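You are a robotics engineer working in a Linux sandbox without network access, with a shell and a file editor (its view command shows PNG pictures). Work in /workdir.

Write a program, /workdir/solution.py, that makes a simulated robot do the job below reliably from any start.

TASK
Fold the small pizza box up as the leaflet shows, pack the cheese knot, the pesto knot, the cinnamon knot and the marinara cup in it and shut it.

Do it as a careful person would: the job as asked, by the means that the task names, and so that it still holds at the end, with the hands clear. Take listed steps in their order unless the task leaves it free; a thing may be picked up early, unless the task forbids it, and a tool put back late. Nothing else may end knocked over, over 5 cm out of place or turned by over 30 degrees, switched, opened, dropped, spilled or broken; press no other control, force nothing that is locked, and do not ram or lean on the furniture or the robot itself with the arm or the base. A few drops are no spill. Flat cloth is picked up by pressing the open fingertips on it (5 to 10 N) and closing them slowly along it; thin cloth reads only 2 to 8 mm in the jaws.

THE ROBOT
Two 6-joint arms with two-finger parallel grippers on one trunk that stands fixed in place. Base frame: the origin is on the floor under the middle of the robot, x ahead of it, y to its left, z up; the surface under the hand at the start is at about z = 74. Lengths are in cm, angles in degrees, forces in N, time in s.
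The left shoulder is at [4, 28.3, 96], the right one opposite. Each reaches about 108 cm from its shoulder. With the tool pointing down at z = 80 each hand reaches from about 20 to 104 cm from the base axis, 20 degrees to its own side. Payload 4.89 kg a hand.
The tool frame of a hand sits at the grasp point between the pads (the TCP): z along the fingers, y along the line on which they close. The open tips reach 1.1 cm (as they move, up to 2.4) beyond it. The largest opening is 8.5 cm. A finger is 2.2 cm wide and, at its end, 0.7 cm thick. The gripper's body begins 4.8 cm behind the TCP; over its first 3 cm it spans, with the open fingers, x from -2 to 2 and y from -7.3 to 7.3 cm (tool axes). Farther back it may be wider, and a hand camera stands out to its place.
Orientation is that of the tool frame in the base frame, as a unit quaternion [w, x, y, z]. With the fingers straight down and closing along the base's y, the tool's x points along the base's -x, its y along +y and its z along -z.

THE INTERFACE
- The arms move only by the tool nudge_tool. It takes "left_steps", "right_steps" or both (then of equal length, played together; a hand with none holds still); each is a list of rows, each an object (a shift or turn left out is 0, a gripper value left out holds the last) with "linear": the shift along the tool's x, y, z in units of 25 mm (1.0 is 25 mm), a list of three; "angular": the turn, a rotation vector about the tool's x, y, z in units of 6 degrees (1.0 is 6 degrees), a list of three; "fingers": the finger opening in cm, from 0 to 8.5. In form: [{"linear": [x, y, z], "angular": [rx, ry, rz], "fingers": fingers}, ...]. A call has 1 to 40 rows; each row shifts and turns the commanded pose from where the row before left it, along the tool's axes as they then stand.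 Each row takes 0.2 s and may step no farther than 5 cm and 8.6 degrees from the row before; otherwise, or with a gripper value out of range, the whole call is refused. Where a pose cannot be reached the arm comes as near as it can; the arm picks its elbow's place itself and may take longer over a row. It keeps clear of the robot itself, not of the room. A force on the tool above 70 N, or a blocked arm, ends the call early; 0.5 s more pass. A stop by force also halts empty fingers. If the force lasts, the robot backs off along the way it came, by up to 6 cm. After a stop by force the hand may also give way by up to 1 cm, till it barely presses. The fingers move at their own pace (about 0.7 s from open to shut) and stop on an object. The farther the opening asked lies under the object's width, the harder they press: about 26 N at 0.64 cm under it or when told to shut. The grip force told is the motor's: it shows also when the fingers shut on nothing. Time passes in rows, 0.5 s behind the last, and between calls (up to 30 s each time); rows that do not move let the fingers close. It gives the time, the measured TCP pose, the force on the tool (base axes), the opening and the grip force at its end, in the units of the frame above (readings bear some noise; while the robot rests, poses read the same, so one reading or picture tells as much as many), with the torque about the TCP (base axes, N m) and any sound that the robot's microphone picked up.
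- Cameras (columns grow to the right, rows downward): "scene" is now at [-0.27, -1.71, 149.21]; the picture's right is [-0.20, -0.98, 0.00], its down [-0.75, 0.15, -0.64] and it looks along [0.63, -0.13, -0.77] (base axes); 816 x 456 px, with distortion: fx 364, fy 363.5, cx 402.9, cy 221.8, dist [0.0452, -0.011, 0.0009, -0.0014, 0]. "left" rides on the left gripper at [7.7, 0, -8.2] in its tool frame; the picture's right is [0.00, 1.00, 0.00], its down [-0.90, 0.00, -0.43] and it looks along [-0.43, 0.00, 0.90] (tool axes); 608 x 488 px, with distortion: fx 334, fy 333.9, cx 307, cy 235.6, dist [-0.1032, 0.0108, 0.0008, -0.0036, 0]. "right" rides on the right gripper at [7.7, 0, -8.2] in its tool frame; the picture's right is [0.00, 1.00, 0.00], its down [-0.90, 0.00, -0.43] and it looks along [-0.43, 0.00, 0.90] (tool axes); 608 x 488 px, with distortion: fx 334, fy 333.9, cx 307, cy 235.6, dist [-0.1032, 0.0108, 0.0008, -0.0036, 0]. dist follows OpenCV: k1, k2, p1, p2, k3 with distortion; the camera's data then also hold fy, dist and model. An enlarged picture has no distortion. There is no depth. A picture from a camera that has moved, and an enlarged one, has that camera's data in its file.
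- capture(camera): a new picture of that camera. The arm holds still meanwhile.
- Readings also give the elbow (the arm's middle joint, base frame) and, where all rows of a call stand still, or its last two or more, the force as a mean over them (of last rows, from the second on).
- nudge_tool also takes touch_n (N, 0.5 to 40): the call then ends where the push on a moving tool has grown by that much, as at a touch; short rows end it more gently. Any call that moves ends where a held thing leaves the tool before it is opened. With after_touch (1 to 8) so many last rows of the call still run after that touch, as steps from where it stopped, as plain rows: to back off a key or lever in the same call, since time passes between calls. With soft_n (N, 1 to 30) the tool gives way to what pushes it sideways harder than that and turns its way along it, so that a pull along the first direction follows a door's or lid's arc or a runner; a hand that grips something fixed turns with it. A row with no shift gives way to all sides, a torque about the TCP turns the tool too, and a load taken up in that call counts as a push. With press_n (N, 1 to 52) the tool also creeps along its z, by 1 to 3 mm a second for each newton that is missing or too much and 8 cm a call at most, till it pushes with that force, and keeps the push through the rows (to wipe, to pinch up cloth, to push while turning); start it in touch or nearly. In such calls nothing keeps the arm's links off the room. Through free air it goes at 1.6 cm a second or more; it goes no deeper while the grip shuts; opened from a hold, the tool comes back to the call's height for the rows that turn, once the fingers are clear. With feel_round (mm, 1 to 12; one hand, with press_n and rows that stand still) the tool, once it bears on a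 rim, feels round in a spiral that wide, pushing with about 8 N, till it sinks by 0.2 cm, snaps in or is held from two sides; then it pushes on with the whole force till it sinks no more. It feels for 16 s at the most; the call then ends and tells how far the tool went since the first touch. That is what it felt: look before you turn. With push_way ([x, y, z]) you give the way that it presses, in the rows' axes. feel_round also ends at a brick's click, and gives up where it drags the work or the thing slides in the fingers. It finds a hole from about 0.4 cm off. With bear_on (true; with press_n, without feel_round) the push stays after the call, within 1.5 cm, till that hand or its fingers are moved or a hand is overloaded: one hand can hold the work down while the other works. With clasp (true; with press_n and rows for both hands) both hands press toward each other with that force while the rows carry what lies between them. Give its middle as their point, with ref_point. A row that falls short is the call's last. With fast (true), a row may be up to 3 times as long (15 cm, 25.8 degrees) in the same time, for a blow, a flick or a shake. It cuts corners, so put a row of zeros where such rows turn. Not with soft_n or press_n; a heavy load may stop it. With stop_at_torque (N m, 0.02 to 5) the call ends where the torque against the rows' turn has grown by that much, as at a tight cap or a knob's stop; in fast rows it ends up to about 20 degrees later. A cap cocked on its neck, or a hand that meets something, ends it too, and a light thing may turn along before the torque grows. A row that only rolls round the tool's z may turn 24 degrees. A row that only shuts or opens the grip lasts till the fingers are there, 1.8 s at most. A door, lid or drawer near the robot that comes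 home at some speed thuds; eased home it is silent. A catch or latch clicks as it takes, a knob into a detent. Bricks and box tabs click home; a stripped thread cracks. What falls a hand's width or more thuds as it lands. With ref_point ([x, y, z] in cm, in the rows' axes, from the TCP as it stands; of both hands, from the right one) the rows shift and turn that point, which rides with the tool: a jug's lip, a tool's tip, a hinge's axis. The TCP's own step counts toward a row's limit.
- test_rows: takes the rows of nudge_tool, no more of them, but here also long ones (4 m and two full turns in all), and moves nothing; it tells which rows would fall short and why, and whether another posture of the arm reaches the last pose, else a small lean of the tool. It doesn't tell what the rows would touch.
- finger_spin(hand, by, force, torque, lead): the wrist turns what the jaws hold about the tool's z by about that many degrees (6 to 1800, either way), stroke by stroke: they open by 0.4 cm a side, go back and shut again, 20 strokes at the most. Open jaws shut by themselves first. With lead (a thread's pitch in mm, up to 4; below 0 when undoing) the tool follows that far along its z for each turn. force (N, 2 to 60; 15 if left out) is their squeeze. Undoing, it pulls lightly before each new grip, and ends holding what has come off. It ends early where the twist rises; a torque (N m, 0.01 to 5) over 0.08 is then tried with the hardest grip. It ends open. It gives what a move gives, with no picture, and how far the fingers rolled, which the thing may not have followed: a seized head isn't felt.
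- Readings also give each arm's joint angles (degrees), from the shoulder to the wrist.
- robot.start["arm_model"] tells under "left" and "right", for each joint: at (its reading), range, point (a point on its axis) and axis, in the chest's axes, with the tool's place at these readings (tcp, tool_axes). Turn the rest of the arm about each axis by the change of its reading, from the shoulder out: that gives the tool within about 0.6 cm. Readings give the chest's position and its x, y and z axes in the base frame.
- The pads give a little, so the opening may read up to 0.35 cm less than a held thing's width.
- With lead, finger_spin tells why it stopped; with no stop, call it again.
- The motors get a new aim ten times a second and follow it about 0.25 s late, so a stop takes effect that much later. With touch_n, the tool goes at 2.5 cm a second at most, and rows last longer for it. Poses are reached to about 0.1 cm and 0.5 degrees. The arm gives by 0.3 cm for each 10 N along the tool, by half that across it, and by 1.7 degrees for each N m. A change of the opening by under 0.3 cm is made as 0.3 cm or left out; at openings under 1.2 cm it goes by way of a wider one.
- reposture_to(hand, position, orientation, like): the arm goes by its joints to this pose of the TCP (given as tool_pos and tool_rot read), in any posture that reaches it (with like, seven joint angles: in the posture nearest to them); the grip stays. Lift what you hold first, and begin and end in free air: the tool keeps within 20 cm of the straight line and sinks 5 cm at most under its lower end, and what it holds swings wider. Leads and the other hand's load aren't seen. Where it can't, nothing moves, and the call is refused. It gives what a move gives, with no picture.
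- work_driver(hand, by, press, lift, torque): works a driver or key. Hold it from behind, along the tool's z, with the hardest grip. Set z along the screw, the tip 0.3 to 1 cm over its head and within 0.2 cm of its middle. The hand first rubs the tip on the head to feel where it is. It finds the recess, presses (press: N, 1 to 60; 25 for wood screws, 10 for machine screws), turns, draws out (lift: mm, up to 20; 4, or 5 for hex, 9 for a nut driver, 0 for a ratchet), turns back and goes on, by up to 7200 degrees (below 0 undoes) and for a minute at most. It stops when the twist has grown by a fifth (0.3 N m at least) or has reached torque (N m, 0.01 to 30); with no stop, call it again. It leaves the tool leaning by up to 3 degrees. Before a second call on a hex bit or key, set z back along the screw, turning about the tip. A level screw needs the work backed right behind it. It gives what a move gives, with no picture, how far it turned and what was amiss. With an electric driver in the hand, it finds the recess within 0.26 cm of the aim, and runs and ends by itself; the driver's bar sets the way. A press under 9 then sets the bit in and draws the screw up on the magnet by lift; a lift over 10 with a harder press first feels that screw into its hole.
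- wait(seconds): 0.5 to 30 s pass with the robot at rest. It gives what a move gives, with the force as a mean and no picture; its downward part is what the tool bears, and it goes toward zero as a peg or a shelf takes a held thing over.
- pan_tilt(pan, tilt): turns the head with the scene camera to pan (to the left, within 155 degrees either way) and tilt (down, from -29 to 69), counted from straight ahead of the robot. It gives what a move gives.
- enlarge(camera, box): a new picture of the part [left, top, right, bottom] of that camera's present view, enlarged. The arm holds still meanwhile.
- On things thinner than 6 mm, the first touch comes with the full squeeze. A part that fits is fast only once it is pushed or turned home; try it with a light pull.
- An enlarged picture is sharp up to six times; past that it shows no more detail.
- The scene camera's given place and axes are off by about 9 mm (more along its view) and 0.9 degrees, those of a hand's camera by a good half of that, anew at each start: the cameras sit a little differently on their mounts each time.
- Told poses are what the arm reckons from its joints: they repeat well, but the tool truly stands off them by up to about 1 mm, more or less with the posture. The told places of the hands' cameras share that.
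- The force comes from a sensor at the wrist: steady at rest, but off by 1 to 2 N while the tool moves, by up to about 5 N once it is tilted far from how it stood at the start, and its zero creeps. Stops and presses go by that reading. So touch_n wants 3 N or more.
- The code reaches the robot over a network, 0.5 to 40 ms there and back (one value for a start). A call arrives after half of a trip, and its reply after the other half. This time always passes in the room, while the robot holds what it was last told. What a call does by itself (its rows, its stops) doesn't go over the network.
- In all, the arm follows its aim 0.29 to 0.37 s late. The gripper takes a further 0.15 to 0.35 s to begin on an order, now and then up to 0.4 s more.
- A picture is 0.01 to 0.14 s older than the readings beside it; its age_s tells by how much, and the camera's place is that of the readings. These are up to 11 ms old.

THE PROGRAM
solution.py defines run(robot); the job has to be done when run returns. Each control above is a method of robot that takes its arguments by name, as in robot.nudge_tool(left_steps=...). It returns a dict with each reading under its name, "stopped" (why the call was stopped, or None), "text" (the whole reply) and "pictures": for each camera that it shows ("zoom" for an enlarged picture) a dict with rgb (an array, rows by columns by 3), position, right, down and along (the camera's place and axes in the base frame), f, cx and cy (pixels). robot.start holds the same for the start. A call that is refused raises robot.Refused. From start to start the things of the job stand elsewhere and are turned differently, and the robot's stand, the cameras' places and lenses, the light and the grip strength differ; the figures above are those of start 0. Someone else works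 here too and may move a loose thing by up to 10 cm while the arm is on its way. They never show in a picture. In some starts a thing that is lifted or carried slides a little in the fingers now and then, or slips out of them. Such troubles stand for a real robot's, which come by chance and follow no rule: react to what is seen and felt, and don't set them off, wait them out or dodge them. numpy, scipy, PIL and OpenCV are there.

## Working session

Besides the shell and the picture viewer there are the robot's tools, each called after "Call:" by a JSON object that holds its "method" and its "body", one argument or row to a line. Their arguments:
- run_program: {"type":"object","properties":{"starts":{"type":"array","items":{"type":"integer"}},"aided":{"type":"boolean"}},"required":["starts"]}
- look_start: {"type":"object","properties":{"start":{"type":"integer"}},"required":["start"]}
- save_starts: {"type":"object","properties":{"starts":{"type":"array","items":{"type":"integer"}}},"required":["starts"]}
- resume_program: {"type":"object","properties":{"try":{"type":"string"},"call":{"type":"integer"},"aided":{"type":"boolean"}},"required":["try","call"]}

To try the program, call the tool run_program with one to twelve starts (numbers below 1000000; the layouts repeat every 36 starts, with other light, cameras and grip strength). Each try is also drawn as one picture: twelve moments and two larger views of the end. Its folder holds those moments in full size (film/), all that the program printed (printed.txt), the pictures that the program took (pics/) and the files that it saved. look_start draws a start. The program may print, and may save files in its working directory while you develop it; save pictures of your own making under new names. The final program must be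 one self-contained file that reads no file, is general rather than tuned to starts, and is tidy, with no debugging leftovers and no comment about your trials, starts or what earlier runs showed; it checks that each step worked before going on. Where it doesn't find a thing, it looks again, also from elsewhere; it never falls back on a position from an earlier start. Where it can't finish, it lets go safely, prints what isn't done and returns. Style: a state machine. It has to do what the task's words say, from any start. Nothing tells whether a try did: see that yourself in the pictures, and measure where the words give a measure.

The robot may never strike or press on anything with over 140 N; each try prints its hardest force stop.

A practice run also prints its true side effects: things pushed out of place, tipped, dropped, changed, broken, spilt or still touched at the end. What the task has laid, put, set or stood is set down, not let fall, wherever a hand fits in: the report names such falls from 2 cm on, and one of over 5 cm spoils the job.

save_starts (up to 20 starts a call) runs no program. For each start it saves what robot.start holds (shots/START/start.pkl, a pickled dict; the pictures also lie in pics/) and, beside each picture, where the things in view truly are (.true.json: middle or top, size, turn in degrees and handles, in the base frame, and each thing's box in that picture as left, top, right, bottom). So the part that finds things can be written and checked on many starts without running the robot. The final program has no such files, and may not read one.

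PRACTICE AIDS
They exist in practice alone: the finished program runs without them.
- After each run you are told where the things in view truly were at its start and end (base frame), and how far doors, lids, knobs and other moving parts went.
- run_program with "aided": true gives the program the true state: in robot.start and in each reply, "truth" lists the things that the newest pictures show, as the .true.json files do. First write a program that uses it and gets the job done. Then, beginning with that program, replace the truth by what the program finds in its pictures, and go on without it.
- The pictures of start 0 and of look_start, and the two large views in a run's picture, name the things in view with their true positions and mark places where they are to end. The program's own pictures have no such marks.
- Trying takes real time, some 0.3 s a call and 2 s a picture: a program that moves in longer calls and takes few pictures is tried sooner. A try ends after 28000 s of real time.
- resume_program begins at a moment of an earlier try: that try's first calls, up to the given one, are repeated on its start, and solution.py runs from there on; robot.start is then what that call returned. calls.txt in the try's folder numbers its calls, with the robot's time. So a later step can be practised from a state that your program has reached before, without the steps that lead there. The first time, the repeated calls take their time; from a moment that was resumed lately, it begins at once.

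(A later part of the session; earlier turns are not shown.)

View /workdir/pics/m0.png

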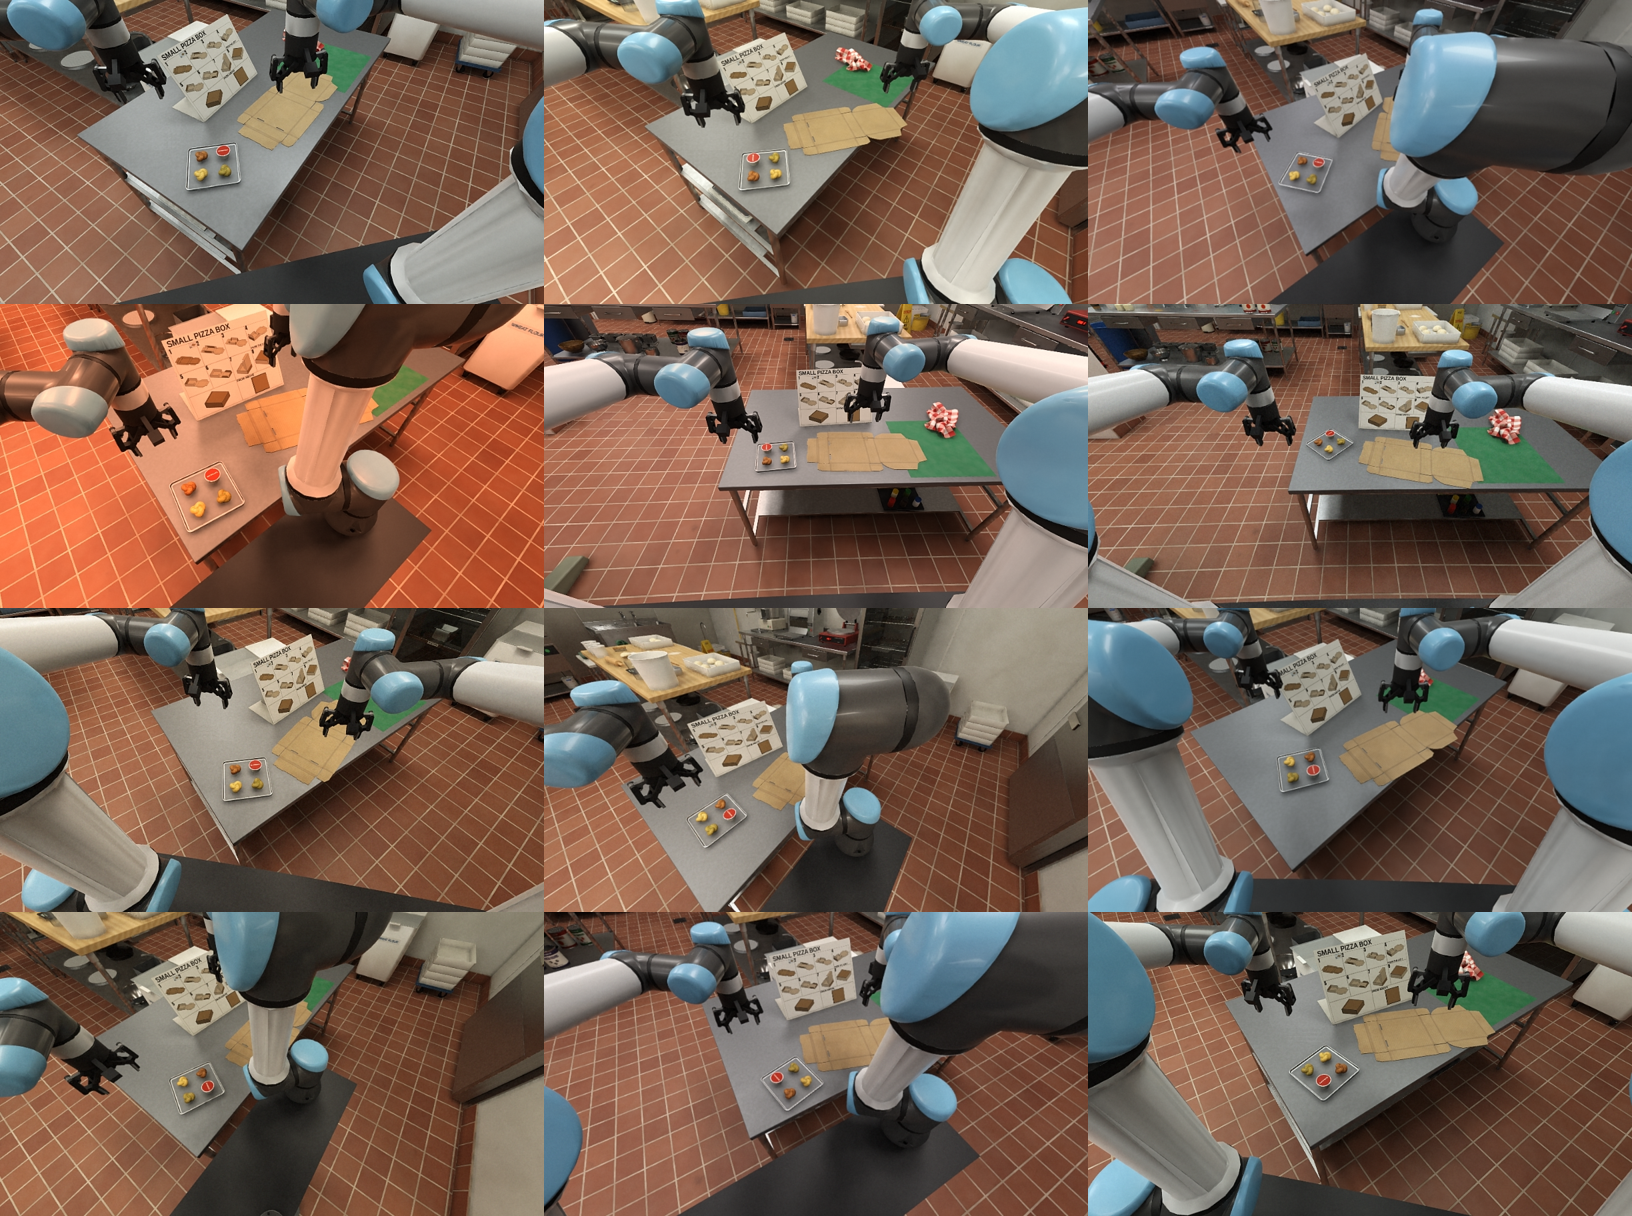

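View /workdir/pics/m1.png

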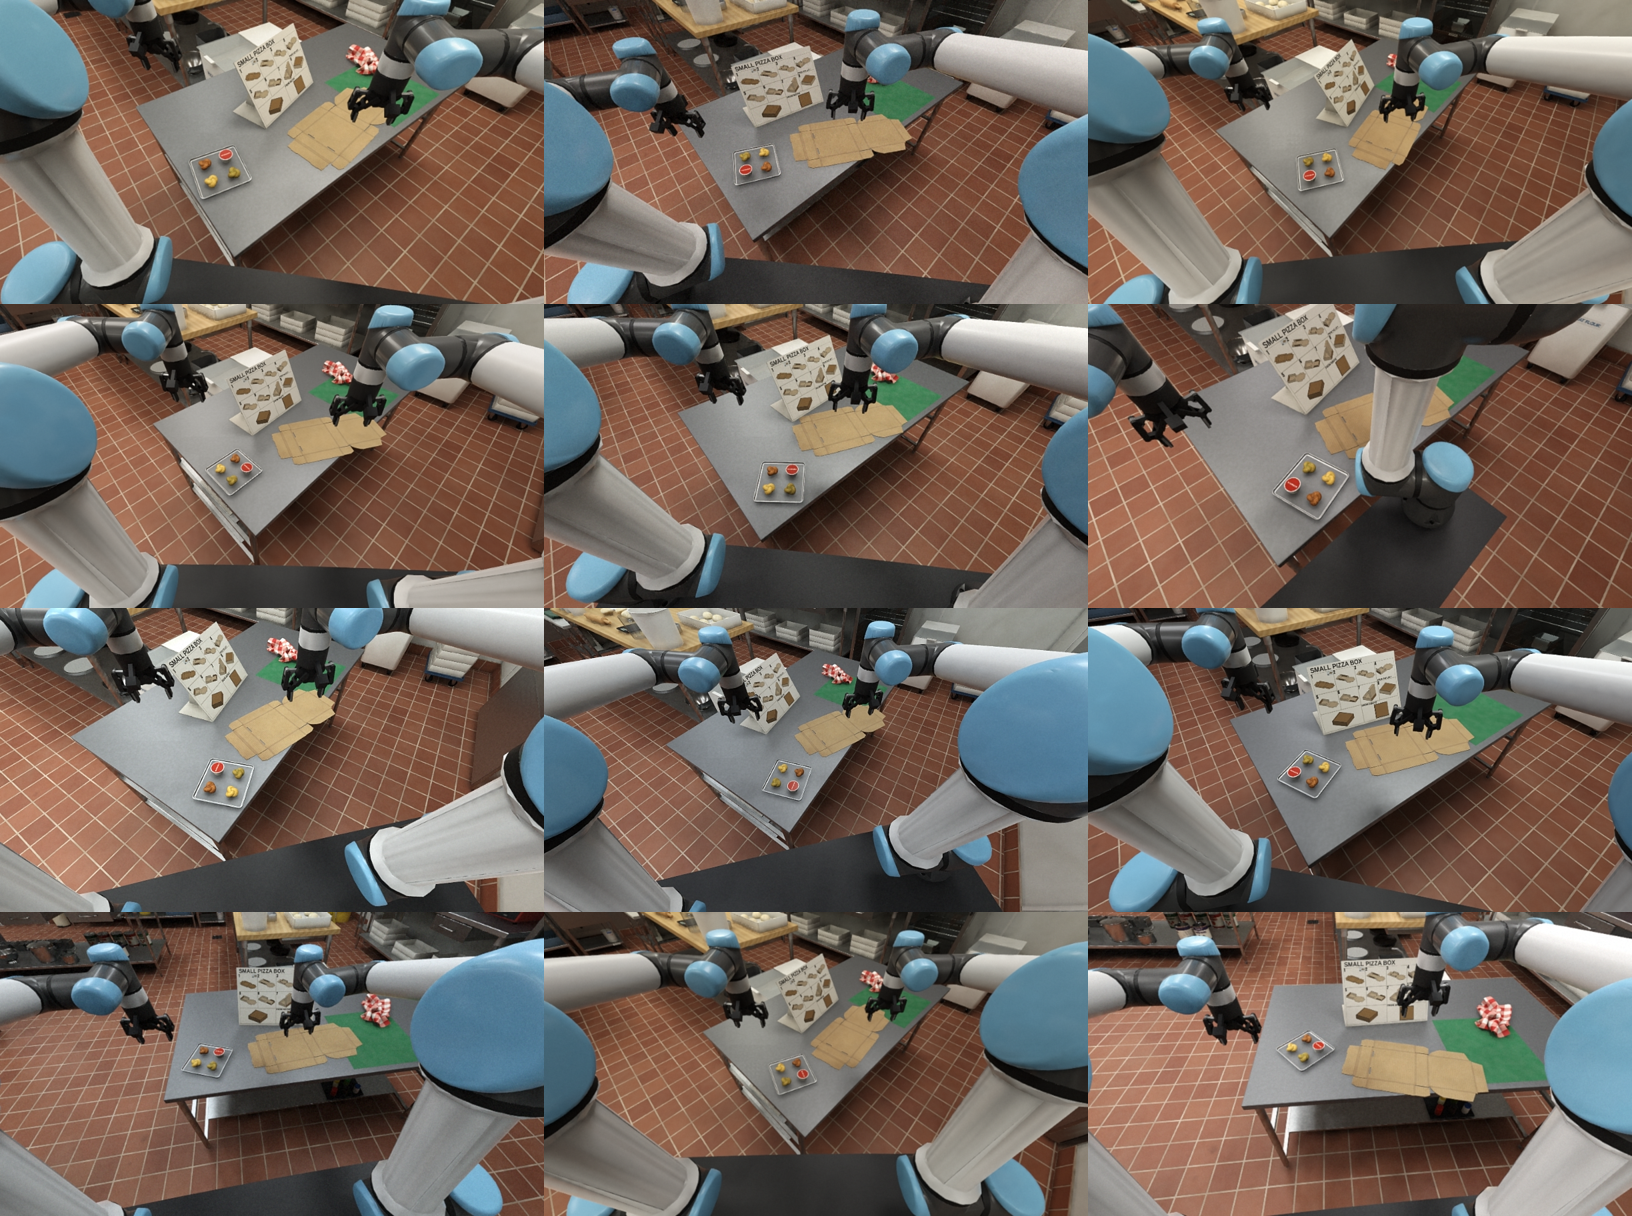

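View /workdir/pics/m2.png

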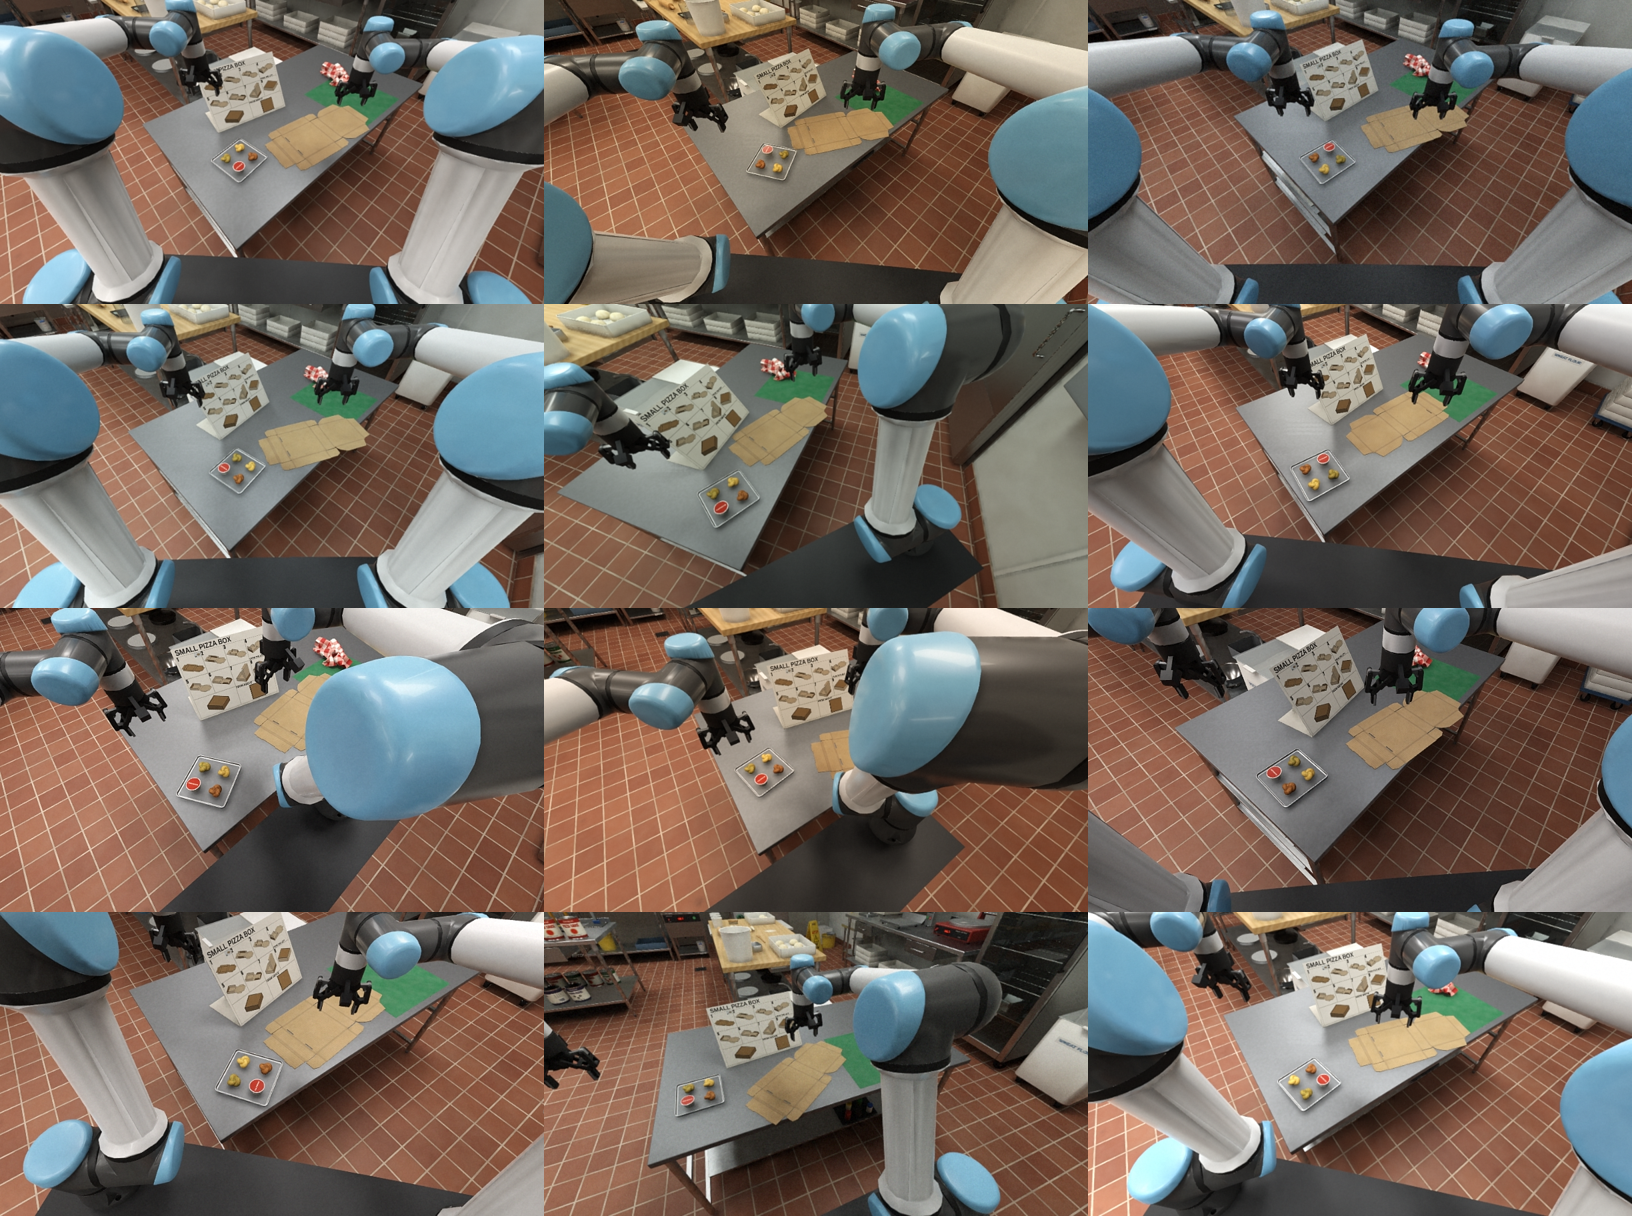

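```bash
cd /workdir; python3 - <<'E'
import json
T={}
for c in ['scene','left','right']:
    for t in json.load(open(f'shots/4/pics/000_{c}.true.json'))['things']: T[t['name']]=t
for t in T.values(): print(t)
T={}
for c in ['scene','left','right']:
    for t in json.load(open(f'shots/29/pics/000_{c}.true.json'))['things']: T[t['name']]=t
for t in T.values(): print(t)
E
```

```text
{'name': 'small pizza box', 'centre': [79.4, -19.2, 74.1], 'size': [18.3, 19.3, 0.3], 'yaw': 178.0, 'tilt': 0, 'foot_top_z': [74.0, 74.3], 'box': [233, 208, 380, 321]}
{'name': 'cheese knot', 'centre': [72.0, 12.1, 75.7], 'size': [4.8, 4.6, 2.7], 'yaw': 6.0, 'tilt': 0, 'foot_top_z': [74.4, 77.1], 'box': [516, 210, 550, 241]}
{'name': 'small pizza box inside', 'top': [79.4, -19.4, 74.3], 'size': [15.6, 15.6], 'yaw': 178.0}
{'name': 'pesto knot', 'centre': [80.4, 12.9, 75.7], 'size': [4.8, 4.6, 2.7], 'yaw': 56.0, 'tilt': 0, 'foot_top_z': [74.4, 77.1], 'box': [507, 263, 542, 294]}
{'name': 'cinnamon knot', 'centre': [71.2, 20.5, 75.7], 'size': [4.8, 4.6, 2.7], 'yaw': 106.0, 'tilt': 0, 'foot_top_z': [74.4, 77.1], 'box': [573, 207, 606, 238]}
{'name': 'marinara cup', 'centre': [79.6, 21.3, 75.7], 'size': [5.2, 5.2, 2.7], 'yaw': 6.0, 'tilt': 0, 'foot_top_z': [74.4, 77.1], 'box': [557, 257, 598, 293]}
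{'name': 'small pizza box right side', 'centre': [67.7, -18.8, 74.1], 'moves': 'turns', 'axis': [0.03, 1.0, 0.0], 'pivot': [70.2, -18.9, 74.1], 'now': 0.0, 'shut_open': [90.0, 0.0], 'box': [232, 171, 382, 212]}
{'name': 'small pizza box right back ear', 'centre': [67.3, -31.0, 74.1], 'handles': [[67.7, -33.2, 74.1]], 'moves': 'turns', 'axis': [-1.0, 0.03, 0.0], 'pivot': [67.3, -28.2, 74.1], 'now': 0.0, 'shut_open': [90.0, 0.0], 'box': [187, 172, 236, 207]}
{'name': 'small pizza box right front ear', 'centre': [68.1, -6.6, 74.1], 'handles': [[68.6, -4.3, 74.1]], 'moves': 'turns', 'axis': [1.0, -0.03, 0.0], 'pivot': [67.9, -9.5, 74.1], 'now': -0.0, 'shut_open': [90.0, 0.0], 'box': [378, 175, 427, 211]}
{'name': 'small pizza box back wall', 'centre': [79.0, -31.4, 74.1], 'moves': 'turns', 'axis': [-1.0, 0.03, 0.0], 'pivot': [79.1, -28.9, 74.1], 'now': -0.0, 'shut_open': [90.0, 0.0], 'box': [194, 208, 242, 319]}
{'name': 'small pizza box front wall', 'centre': [79.8, -7.0, 74.1], 'moves': 'turns', 'axis': [1.0, -0.03, 0.0], 'pivot': [79.7, -9.6, 74.1], 'now': -0.0, 'shut_open': [90.0, 0.0], 'box': [367, 211, 418, 323]}
{'name': 'small pizza box wall top', 'centre': [79.8, -4.1, 74.1], 'moves': 'turns', 'axis': [1.0, -0.03, 0.0], 'pivot': [79.8, -4.5, 74.1], 'now': -0.0, 'shut_open': [90.0, 0.0], 'box': [399, 215, 422, 321]}
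{'name': 'small pizza box right lid wing', 'centre': [67.9, -43.1, 74.1], 'handles': [[66.4, -44.3, 74.1]], 'moves': 'turns', 'axis': [0.03, 1.0, 0.0], 'pivot': [70.0, -42.9, 74.1], 'now': 0.0, 'shut_open': [90.0, 0.0], 'box': [71, 177, 191, 213]}
{'name': 'order tray', 'centre': [75.8, 16.7, 74.6], 'size': [19.0, 19.0, 1.2], 'yaw': 6.0, 'tilt': 0, 'foot_top_z': [74.0, 75.2], 'box': [482, 176, 624, 308]}
{'name': 'small pizza box inner wall', 'centre': [79.9, -1.3, 74.1], 'handles': [[80.0, 0.5, 74.1]], 'moves': 'turns', 'axis': [1.0, -0.03, 0.0], 'pivot': [79.9, -3.8, 74.1], 'now': -0.0, 'shut_open': [90.0, 0.0], 'box': [403, 215, 457, 321]}
{'name': 'small pizza box left side', 'centre': [91.1, -19.6, 74.1], 'moves': 'turns', 'axis': [-0.03, -1.0, 0.0], 'pivot': [88.5, -19.5, 74.1], 'now': 0.0, 'shut_open': [90.0, 0.0], 'box': [244, 319, 365, 346]}
{'name': 'small pizza box', 'centre': [86.1, -20.6, 74.1], 'size': [18.3, 19.3, 0.3], 'yaw': 43.0, 'tilt': 0, 'foot_top_z': [74.0, 74.3], 'box': [201, 278, 362, 396]}
{'name': 'cheese knot', 'centre': [37.8, 20.0, 75.7], 'size': [4.8, 4.6, 2.7], 'yaw': -51.0, 'tilt': 0, 'foot_top_z': [74.4, 77.1], 'box': [600, 7, 628, 53]}
{'name': 'small pizza box inside', 'top': [86.0, -20.5, 74.3], 'size': [15.6, 15.6], 'yaw': 43.0}
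{'name': 'pesto knot', 'centre': [43.1, 13.5, 75.7], 'size': [4.8, 4.6, 2.7], 'yaw': -1.0, 'tilt': 0, 'foot_top_z': [74.4, 77.1], 'box': [546, 47, 589, 94]}
{'name': 'cinnamon knot', 'centre': [44.4, 25.3, 75.7], 'size': [4.8, 4.6, 2.7], 'yaw': 49.0, 'tilt': 0, 'foot_top_z': [74.4, 77.1], 'box': [622, 84, 634, 110]}
{'name': 'marinara cup', 'centre': [49.6, 18.8, 75.7], 'size': [5.2, 5.2, 2.7], 'yaw': -51.0, 'tilt': 0, 'foot_top_z': [74.4, 77.1], 'box': [567, 107, 617, 154]}
{'name': 'order tray', 'centre': [43.7, 19.4, 74.6], 'size': [19.0, 19.0, 1.2], 'yaw': -51.0, 'tilt': 0, 'foot_top_z': [74.0, 75.2], 'box': [500, -33, 639, 183]}
{'name': 'small pizza box lid flap', 'centre': [62.1, 5.1, 74.1], 'handles': [[61.2, 6.1, 74.1]], 'moves': 'turns', 'axis': [0.73, 0.68, 0.0], 'pivot': [63.6, 3.5, 74.1], 'now': 0.0, 'shut_open': [90.0, 0.0], 'box': [422, 165, 502, 261]}
{'name': 'small pizza box left lid wing', 'centre': [61.7, -10.2, 74.1], 'handles': [[59.8, -10.4, 74.1]], 'moves': 'turns', 'axis': [-0.68, 0.73, 0.0], 'pivot': [63.4, -9.1, 74.1], 'now': 0.0, 'shut_open': [90.0, 0.0], 'box': [313, 164, 416, 258]}
{'name': 'small pizza box left back ear', 'centre': [69.3, -19.7, 74.1], 'handles': [[68.5, -17.4, 74.1]], 'moves': 'turns', 'axis': [0.73, 0.68, 0.0], 'pivot': [71.1, -21.9, 74.1], 'now': 0.0, 'shut_open': [90.0, 0.0], 'box': [261, 238, 312, 278]}
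{'name': 'small pizza box right lid wing', 'centre': [77.4, 4.4, 74.1], 'handles': [[77.7, 6.3, 74.1]], 'moves': 'turns', 'axis': [0.68, -0.73, 0.0], 'pivot': [76.1, 2.8, 74.1], 'now': 0.0, 'shut_open': [90.0, 0.0], 'box': [388, 266, 483, 330]}
{'name': 'small pizza box lid', 'centre': [69.8, -3.1, 74.1], 'moves': 'turns', 'axis': [0.73, 0.68, 0.0], 'pivot': [76.0, -9.8, 74.1], 'now': 0.0, 'shut_open': [90.0, 0.0], 'box': [314, 175, 483, 330]}
{'name': 'box leaflet', 'centre': [94.9, 14.5, 87.3], 'size': [42.0, 19.3, 26.5], 'yaw': -36.0, 'tilt': 0, 'foot_top_z': [74.0, 100.5], 'box': [357, 274, 640, 517]}
{'name': 'small pizza box back wall', 'centre': [77.8, -11.7, 74.1], 'moves': 'turns', 'axis': [0.73, 0.68, 0.0], 'pivot': [79.5, -13.6, 74.1], 'now': -0.0, 'shut_open': [90.0, 0.0], 'box': [286, 258, 388, 346]}
{'name': 'small pizza box left side', 'centre': [77.5, -28.6, 74.1], 'moves': 'turns', 'axis': [-0.68, 0.73, 0.0], 'pivot': [79.4, -26.9, 74.1], 'now': 0.0, 'shut_open': [90.0, 0.0], 'box': [180, 257, 285, 343]}
```

```bash
cd /workdir; cat > solution.py <<'E'
import numpy as np
from PIL import Image
def run(robot):
    print(robot.start.get('truth'))
    z=[0,0,0]
    r=robot.nudge_tool(right_steps=[{"linear":[0,-1.6,-0.6]}]*8)
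    print(r['text'])
    print(r.keys(), r['pictures'].keys())
    r=robot.enlarge(camera='scene',box=[365,85,525,200])
    print(r['text'])
    r=robot.enlarge(camera='scene',box=[370,100,450,155])
    r=robot.enlarge(camera='scene',box=[440,100,520,155])
    r=robot.enlarge(camera='scene',box=[370,135,450,190])
    r=robot.enlarge(camera='scene',box=[440,135,520,190])
    r=robot.enlarge(camera='scene',box=[380,180,590,280])
    print({k:(v if k!='rgb' else v.shape) for k,v in r['pictures']['zoom'].items()})
E
```

```text
(no output)
```

Call:
{"method": "run_program", "body": {
  "starts": [4],
  "aided": true
}}

```text
start 4: the program ran to its end; ended at 3 s after 7 calls; force stops 0; side effects: none; picture: runs/003_start4/film.png
truly, at the start (base frame, cm): small pizza box middle [79.4, -19.2, 74.1], turned 178.0 degrees; cheese knot middle [72.0, 12.1, 75.7], turned 6.0 degrees; small pizza box inside top [79.4, -19.4, 74.3], turned 178.0 degrees; pesto knot middle [80.4, 12.9, 75.7], turned 56.0 degrees; cinnamon knot middle [71.2, 20.5, 75.7], turned 106.0 degrees; marinara cup middle [79.6, 21.3, 75.7], turned 6.0 degrees; small pizza box right side middle [67.7, -18.8, 74.1], turned to 0.0 degrees (shut 90.0, open 0.0); small pizza box right back ear middle [67.3, -31.0, 74.1], turned to 0.0 degrees (shut 90.0, open 0.0); small pizza box right front ear middle [68.1, -6.6, 74.1], turned to -0.0 degrees (shut 90.0, open 0.0); small pizza box back wall middle [79.0, -31.4, 74.1], turned to -0.0 degrees (shut 90.0, open 0.0); small pizza box front wall middle [79.8, -7.0, 74.1], turned to -0.0 degrees (shut 90.0, open 0.0); small pizza box wall top middle [79.8, -4.1, 74.1], turned to -0.0 degrees (shut 90.0, open 0.0); small pizza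 box right lid wing middle [67.9, -43.1, 74.1], turned to 0.0 degrees (shut 90.0, open 0.0); order tray middle [75.8, 16.7, 74.6], turned 6.0 degrees; small pizza box inner wall middle [79.9, -1.3, 74.1], turned to -0.0 degrees (shut 90.0, open 0.0); small pizza box left side middle [91.1, -19.6, 74.1], turned to 0.0 degrees (shut 90.0, open 0.0)
truly, at the end (base frame, cm): small pizza box middle [79.4, -19.2, 74.1], turned 178.0 degrees; cheese knot middle [72.0, 12.1, 75.7], turned 6.0 degrees; small pizza box inside top [79.4, -19.4, 74.3], turned 178.0 degrees; pesto knot middle [80.4, 12.9, 75.7], turned 56.0 degrees; cinnamon knot middle [71.2, 20.5, 75.7], turned 106.0 degrees; marinara cup middle [79.6, 21.3, 75.7], turned 6.0 degrees; order tray middle [75.8, 16.7, 74.6], turned 6.0 degrees
truly, parts that move: small pizza box right side turns from 90 (shut) to 0 (open) degrees: 0 at the start, 0 to 0 on the way, 0 at the end; small pizza box right back ear turns from 90 (shut) to 0 (open) degrees: 0 at the start, 0 to 0 on the way, 0 at the end; small pizza box right front ear turns from 90 (shut) to 0 (open) degrees: -0 at the start, -0 to -0 on the way, -0 at the end; small pizza box back wall turns from 90 (shut) to 0 (open) degrees: -0 at the start, -0 to -0 on the way, -0 at the end; small pizza box front wall turns from 90 (shut) to 0 (open) degrees: -0 at the start, -0 to -0 on the way, -0 at the end; small pizza box wall top turns from 90 (shut) to 0 (open) degrees: -0 at the start, -0 to -0 on the way, -0 at the end; small pizza box right lid wing turns from 90 (shut) to 0 (open) degrees: 0 at the start, 0 to 0 on the way, 0 at the end; small pizza box inner wall turns from 90 (shut) to 0 (open) degrees: -0 at the start, -0 to -0 on the way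, -0 at the end
1], 'now': -0.0, 'shut_open': [90.0, 0.0]}, {'name': 'small pizza box wall top', 'centre': [79.8, -4.1, 74.1], 'moves': 'turns', 'axis': [1.0, -0.03, 0.0], 'pivot': [79.8, -4.5, 74.1], 'now': -0.0, 'shut_open': [90.0, 0.0]}, {'name': 'small pizza box right lid wing', 'centre': [67.9, -43.1, 74.1], 'handles': [[66.4, -44.3, 74.1]], 'moves': 'turns', 'axis': [0.03, 1.0, 0.0], 'pivot': [70.0, -42.9, 74.1], 'now': 0.0, 'shut_open': [90.0, 0.0]}, {'name': 'order tray', 'centre': [75.8, 16.7, 74.6], 'size': [19.0, 19.0, 1.2], 'yaw': 6.0, 'tilt': 0, 'foot_top_z': [74.0, 75.2]}, {'name': 'small pizza box inner wall', 'centre': [79.9, -1.3, 74.1], 'handles': [[80.0, 0.5, 74.1]], 'moves': 'turns', 'axis': [1.0, -0.03, 0.0], 'pivot': [79.9, -3.8, 74.1], 'now': -0.0, 'shut_open': [90.0, 0.0]}, {'name': 'small pizza box left side', 'centre': [91.1, -19.6, 74.1], 'moves': 'turns', 'axis': [-0.03, -1.0, 0.0], 'pivot': [88.5, -19.5, 74.1], 'now': 0.0, 'shut_open': [90.0, 0.0]}]
clock: 2.4
left_tool_pos: [51.65, 21.8, 106.52]
left_tool_rot: [0.0, 0.0, 1.0, 0.0]
left_force: [-0.2, -0.2, -0.1]
left_torque: [0.03, -0.01, 0.0]
left_opening: 8.53
left_grasp_force: 0.1
left_joint angles: [8.3, -0.5, 0.0, 101.9, 101.4, 90.0, 8.3]
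left_elbow: [5.59, 41.4, 138.5]
right_tool_pos: [62.09, -50.78, 118.1]
right_tool_rot: [0.0, -0.001, 1.0, 0.001]
right_force: [0.2, 0.5, 0.0]
right_torque: [-0.06, 0.03, 0.01]
right_opening: 8.53
right_grasp_force: 0.1
right_joint angles: [-22.6, 8.4, 0.0, 75.4, 83.7, 89.9, -22.7]
right_elbow: [12.0, -43.68, 138.01]
right joints allow a turn about the tool's z of: [190.0, -150.0]
chest position: [-0.01, 0.02, 95.99]
chest axes: [[1.0, -0.0001, 0.0], [0.0001, 1.0, 0.0], [0.0, 0.0, 1.0]]
head pan, tilt: [-1.2, 43.7]
dict_keys(['stopped', 'text', 'clock', 'left_tool_pos', 'left_tool_rot', 'left_force', 'left_torque', 'left_opening', 'left_grasp_force', 'left_joint angles', 'left_elbow', 'right_tool_pos', 'right_tool_rot', 'right_force', 'right_torque', 'right_opening', 'right_grasp_force', 'right_joint angles', 'right_elbow', "right joints allow a turn about the tool's z of", 'chest position', 'chest axes', 'head pan, tilt', 'truth', 'pictures']) dict_keys([])
3.96 times; it has an f, cx and cy of its own
{'position': array([  0.55,  -0.19, 150.2 ]), 'right': array([-0.0211, -0.9998,  0.    ]), 'down': array([-0.6913,  0.0145, -0.7224]), 'along': array([ 0.7223, -0.0152, -0.6915]), 'f': 1275.6, 'cx': 89.7, 'cy': 194.3, 'age_s': 0.085, 'rgb': (453, 816, 3)}
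```

```bash
cd /workdir; ls -R runs; cat runs/003_start4/calls.txt
```

```text
runs:
003_start4

runs/003_start4:
calls.txt
film
film.png
pics
printed.txt
solution.py

runs/003_start4/film:
00_0s.png
01_0s.png
02_0s.png
03_0s.png
04_0s.png
05_0s.png
06_3s.png
07_3s.png
08_3s.png
09_3s.png
10_3s.png
11_3s.png

runs/003_start4/pics:
000_left.json
000_left.png
000_right.json
000_right.png
000_scene.json
000_scene.png
002_zoom.json
002_zoom.png
003_zoom.json
003_zoom.png
004_zoom.json
004_zoom.png
005_zoom.json
005_zoom.png
006_zoom.json
006_zoom.png
007_zoom.json
007_zoom.png
1 2.4 s nudge_tool
2 2.4 s enlarge
3 2.5 s enlarge
4 2.5 s enlarge
5 2.5 s enlarge
6 2.5 s enlarge
7 2.5 s enlarge
```

View /workdir/runs/003_start4/pics/002_zoom.png

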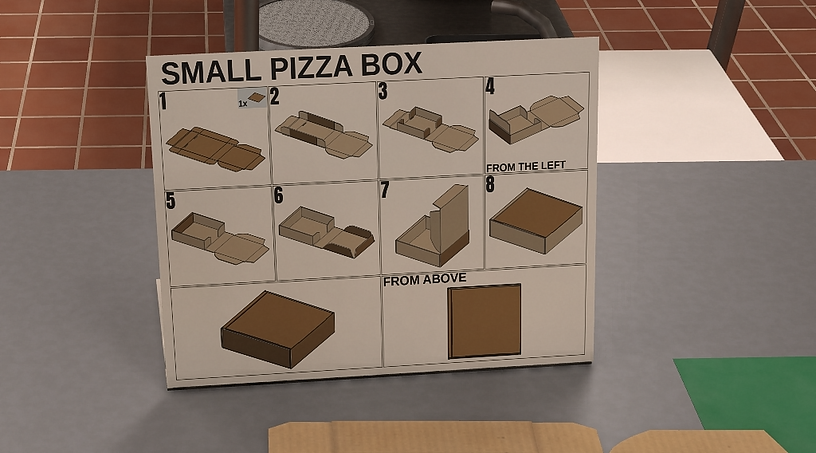

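View /workdir/runs/003_start4/pics/007_zoom.png

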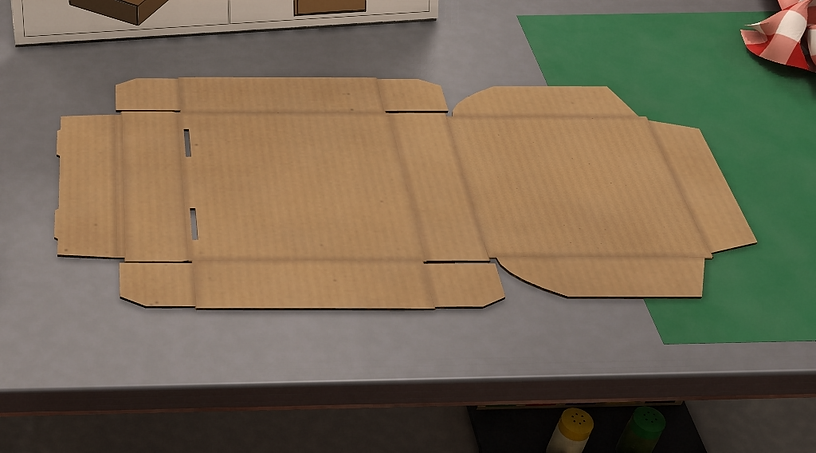

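View /workdir/runs/003_start4/film.png

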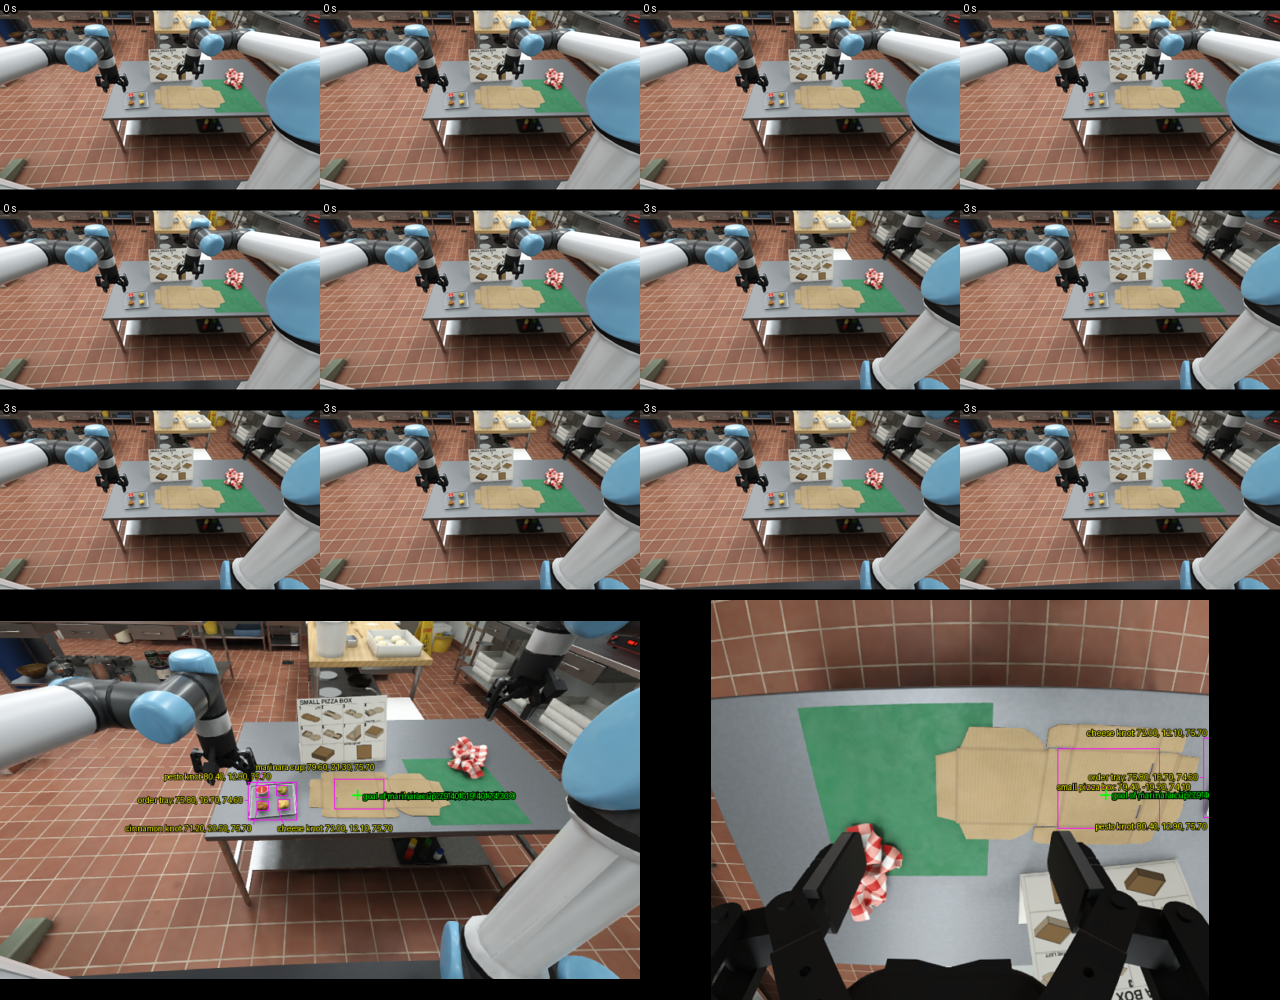

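```bash
cd /workdir; cat > solution.py <<'E'
import numpy as np
from PIL import Image
from scipy.spatial.transform import Rotation as Rot
def run(robot):
    # tilt the left hand's camera toward the leaflet
    r=robot.nudge_tool(right_steps=[{"linear":[0,-1.6,-0.6]}]*8)
    p0=np.array(r['left_tool_pos']); q=r['left_tool_rot']
    R0=Rot.from_quat([q[1],q[2],q[3],q[0]])
    R1=Rot.from_euler('y',-32,degrees=True)*R0
    p1=np.array([88,-10,101.])
    n=20
    rv=(R0.inv()*R1).as_rotvec()/n
    rows=[];R=R0
    for i in range(n):
        rows.append({'linear':list(R.inv().apply((p1-p0)/n)/2.5),'angular':list(np.degrees(rv)/6)})
        R=R*Rot.from_rotvec(rv)
    r=robot.nudge_tool(left_steps=rows)
    print(r['text'])
    r=robot.capture(camera='left')
    for i in range(4):
        for j in range(2):
            x0=393+i*22;y0=106+j*19
            r=robot.enlarge(camera='scene',box=[x0,y0,x0+30,y0+24])
E
python3 - <<'E'
from PIL import Image
W=Image.new('RGB',(1632,920))
for i in range(4):
    im=Image.open(f'/workdir/runs/003_start4/pics/00{3+i}_zoom.png'); print(im.size)
    W.paste(im,((i%2)*816,(i//2)*460))
W.save('/workdir/pics/leaf.png')
E
```

```text
(816, 453)
(816, 453)
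(816, 453)
(816, 453)
```

View /workdir/pics/leaf.png

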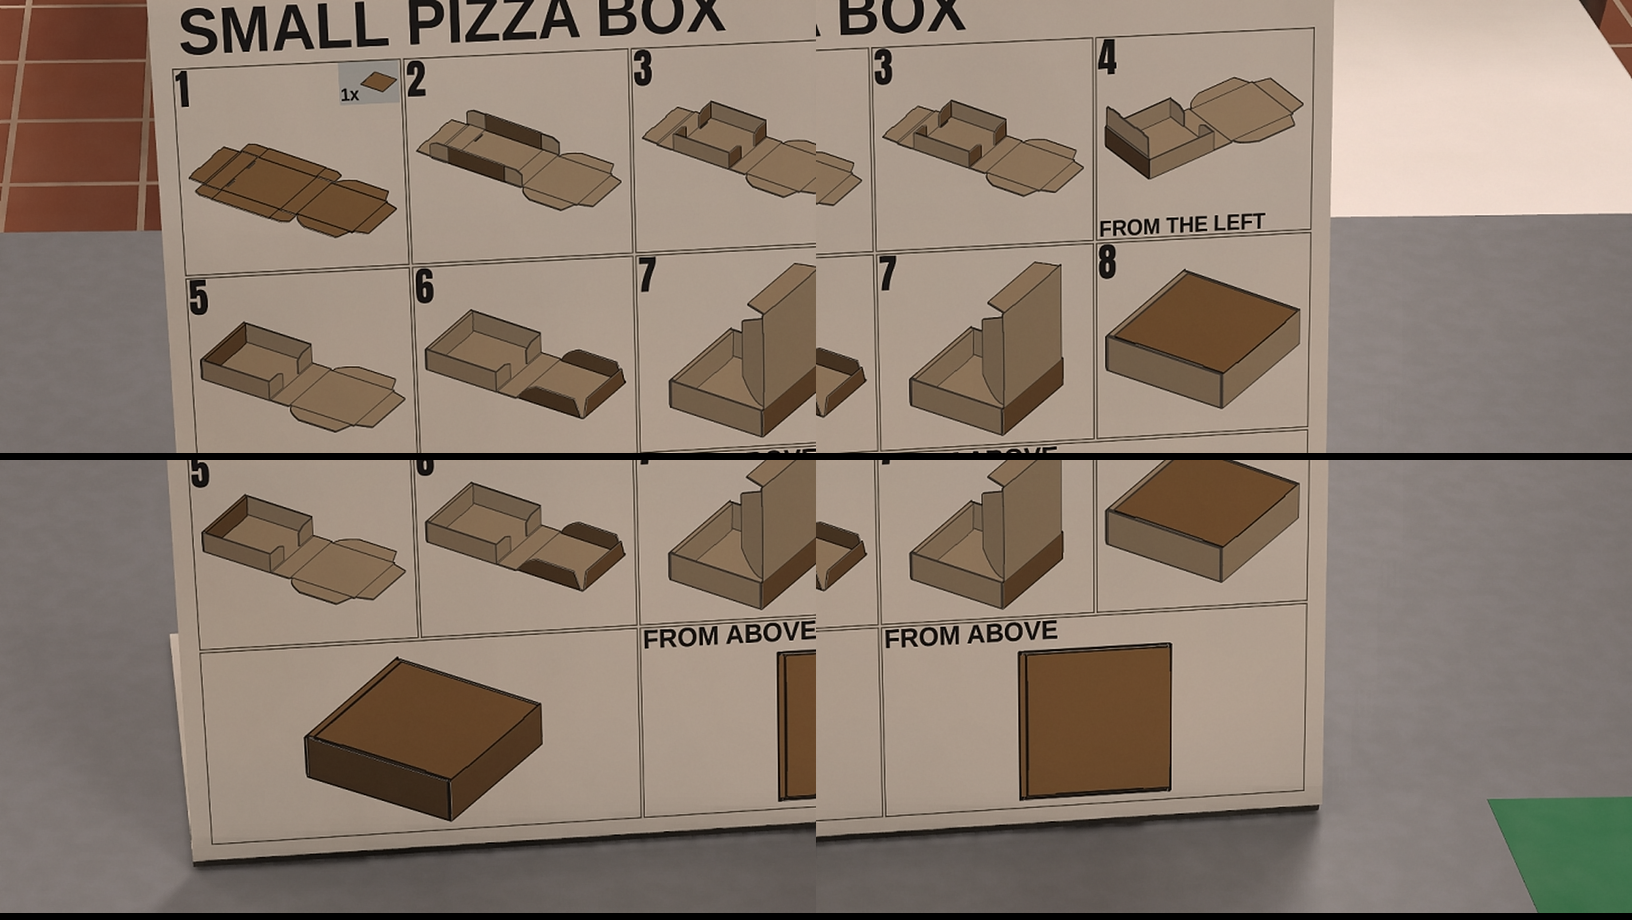

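```bash
mkdir -p /workdir/dev; cd /workdir/dev; cat > lib.py <<'E'
import numpy as np, time
from scipy.spatial.transform import Rotation as Rot, Slerp
np.set_printoptions(precision=2,suppress=True,linewidth=200)
A=np.array
def unit(v):
    v=A(v,float); return v/np.linalg.norm(v)
def rot(axis,deg): return Rot.from_rotvec(unit(axis)*np.radians(deg)).as_matrix()
def q2R(q): return Rot.from_quat([q[1],q[2],q[3],q[0]]).as_matrix()
def R2q(R):
    q=Rot.from_matrix(R).as_quat(); return [q[3],q[0],q[1],q[2]]
def frame(z,y):
    z=unit(z); y=A(y,float); y=unit(y-z*(y@z)); return np.stack([np.cross(y,z),y,z],1)
class Bot:
    def __init__(s,robot):
        s.r=robot; s.last=robot.start; s.T={}; s.n=0
        s.cmd={h:s.meas(h) for h in('left','right')}
        s.take(robot.start)
    def meas(s,h): return A(s.last[h+'_tool_pos'],float),q2R(s.last[h+'_tool_rot'])
    def force(s,h): return A(s.last[h+'_force'],float)
    def take(s,r):
        if 'left_tool_pos' in r: s.last=r
        for t in r.get('truth') or []: s.T[t['name'].replace('small pizza box ','')]=t
        s.seen=[t['name'].replace('small pizza box ','') for t in r.get('truth') or []]
        return r
    def call(s,name,**k):
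        s.n+=1
        return s.take(getattr(s.r,name)(**k))
    def box(s):
        b=s.T['small pizza box']; 
        return A([b['centre'][0],b['centre'][1],74.0]),rot([0,0,1],b['yaw'])
    def angles(s):
        b=s.T['small pizza box']
        return f"box {b['centre']} {b['yaw']} tilt {b.get('tilt')} | "+', '.join(f"{n}={s.T[n]['now']}" for n in s.seen if 'now' in s.T[n])
    def rows(s,h,way,step=3.0,turn=6.0):
        p,R=s.cmd[h]; out=[]
        for w in way:
            p1,R1=A(w[0],float),w[1]; f=w[2] if len(w)>2 else None
            rv=Rot.from_matrix(R.T@R1).as_rotvec()
            n=max(1,int(np.ceil(max(np.linalg.norm(p1-p)/step,np.degrees(np.linalg.norm(rv))/turn)-1e-6)))
            d=(p1-p)/n
            for i in range(n):
                row={'linear':[float(x) for x in R.T@d/2.5],'angular':[float(x) for x in np.degrees(rv)/n/6]}
                if f is not None: row['fingers']=float(f)
                out.append(row); R=R@Rot.from_rotvec(rv/n).as_matrix()
            p,R=p1,R1
        return out,(p,R)
    def go(s,left=None,right=None,step=3.0,turn=6.0,hold=0,tag='',**k):
        plan={h:s.rows(h,w,step,turn) for h,w in(('left',left),('right',right)) if w}
        n=max(len(v[0]) for v in plan.values())+hold
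        for i in range(0,n,40):
            a={h+'_steps':(v[0]+[{}]*n)[i:min(n,i+40)] for h,v in plan.items()}
            r=s.call('nudge_tool',**a,**k)
            if r['stopped']: break
        for h,v in plan.items():
            s.cmd[h]=v[1]
            p,R=s.meas(h)
            e=p-v[1][0]; ea=np.degrees(Rot.from_matrix(v[1][1].T@R).magnitude())
            print(f"[{s.n}] t={r['clock']} {tag} {h} p={p} err={e} {ea:.1f}deg F={s.force(h)} op={r[h+'_opening']} gf={r[h+'_grasp_force']} stop={r['stopped']}")
            if r['stopped'] or 'press_n' in k or 'soft_n' in k or 'touch_n' in k: s.cmd[h]=(p,R)
        extra=[l for l in r['text'].split('\n') if not l.startswith(('left_','right_','chest','head pan','clock','left joints','right joints'))]
        if extra: print('    ',extra)
        return r
E
cat > e1.py <<'E'
def run(robot):
    b=Bot(robot)
    o,B=b.box(); print(b.angles())
    W=lambda x,y,z:o+B@A([x,y,z])
    D=lambda x,y,z:B@A([x,y,z],float)
    # left: hold, tilted toward the front of the box
    RL=frame(D(0,0.5,-1),D(1,0,0))
    if RL[:,0]@D(0,-1,0)<0: RL=frame(D(0,0.5,-1),D(-1,0,0))
    RR=frame(D(0,0,-1),D(0,-1,0))
    b.go(left=[(W(0,-12,15),RL,0)],right=[(W(17,4,12),RR,0)],tag='approach')
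    print(b.last['text'])
    b.go(right=[(W(17,4,4),RR,0)])
    b.go(right=[(W(17,4,1),RR,0)],touch_n=3,step=0.2,tag='touch table')
    print(b.last['text'])
    b.go(right=[b.cmd['right']],hold=3,tag='rest')
    p=b.cmd['right'][0]
    for i in range(4):
        p=p+A([0,0,-0.1]); b.go(right=[(p,RR)],hold=3,tag='deeper')
    for i in range(8):
        p=p+A([0,0,0.1]); b.go(right=[(p,RR)],hold=3,tag='up')
    tip=W(0,-5,0.3)
    b.go(left=[(tip-RL[:,2]*4.5,RL)])
    b.go(left=[(tip-RL[:,2]*4.5+A([0,0,-3]),RL)],touch_n=3,step=0.2,tag='touch card')
    b.go(left=[b.cmd['left']],hold=8,press_n=15,bear_on=True,push_way=list(RL.T@A([0,0,-1.])),tag='press')
    print(b.last['text'])
    b.call('capture',camera='scene'); print(b.angles())
    b.call('capture',camera='right'); print(b.angles())
    b.call('capture',camera='left'); print(b.angles())
E
cat > mk.sh <<'E'
#!/bin/bash
cd /workdir/dev; cat "$@" > ../solution.py; python3 -m py_compile ../solution.py && echo ok
E
chmod +x mk.sh; ./mk.sh lib.py e1.py
```

```text
ok
```

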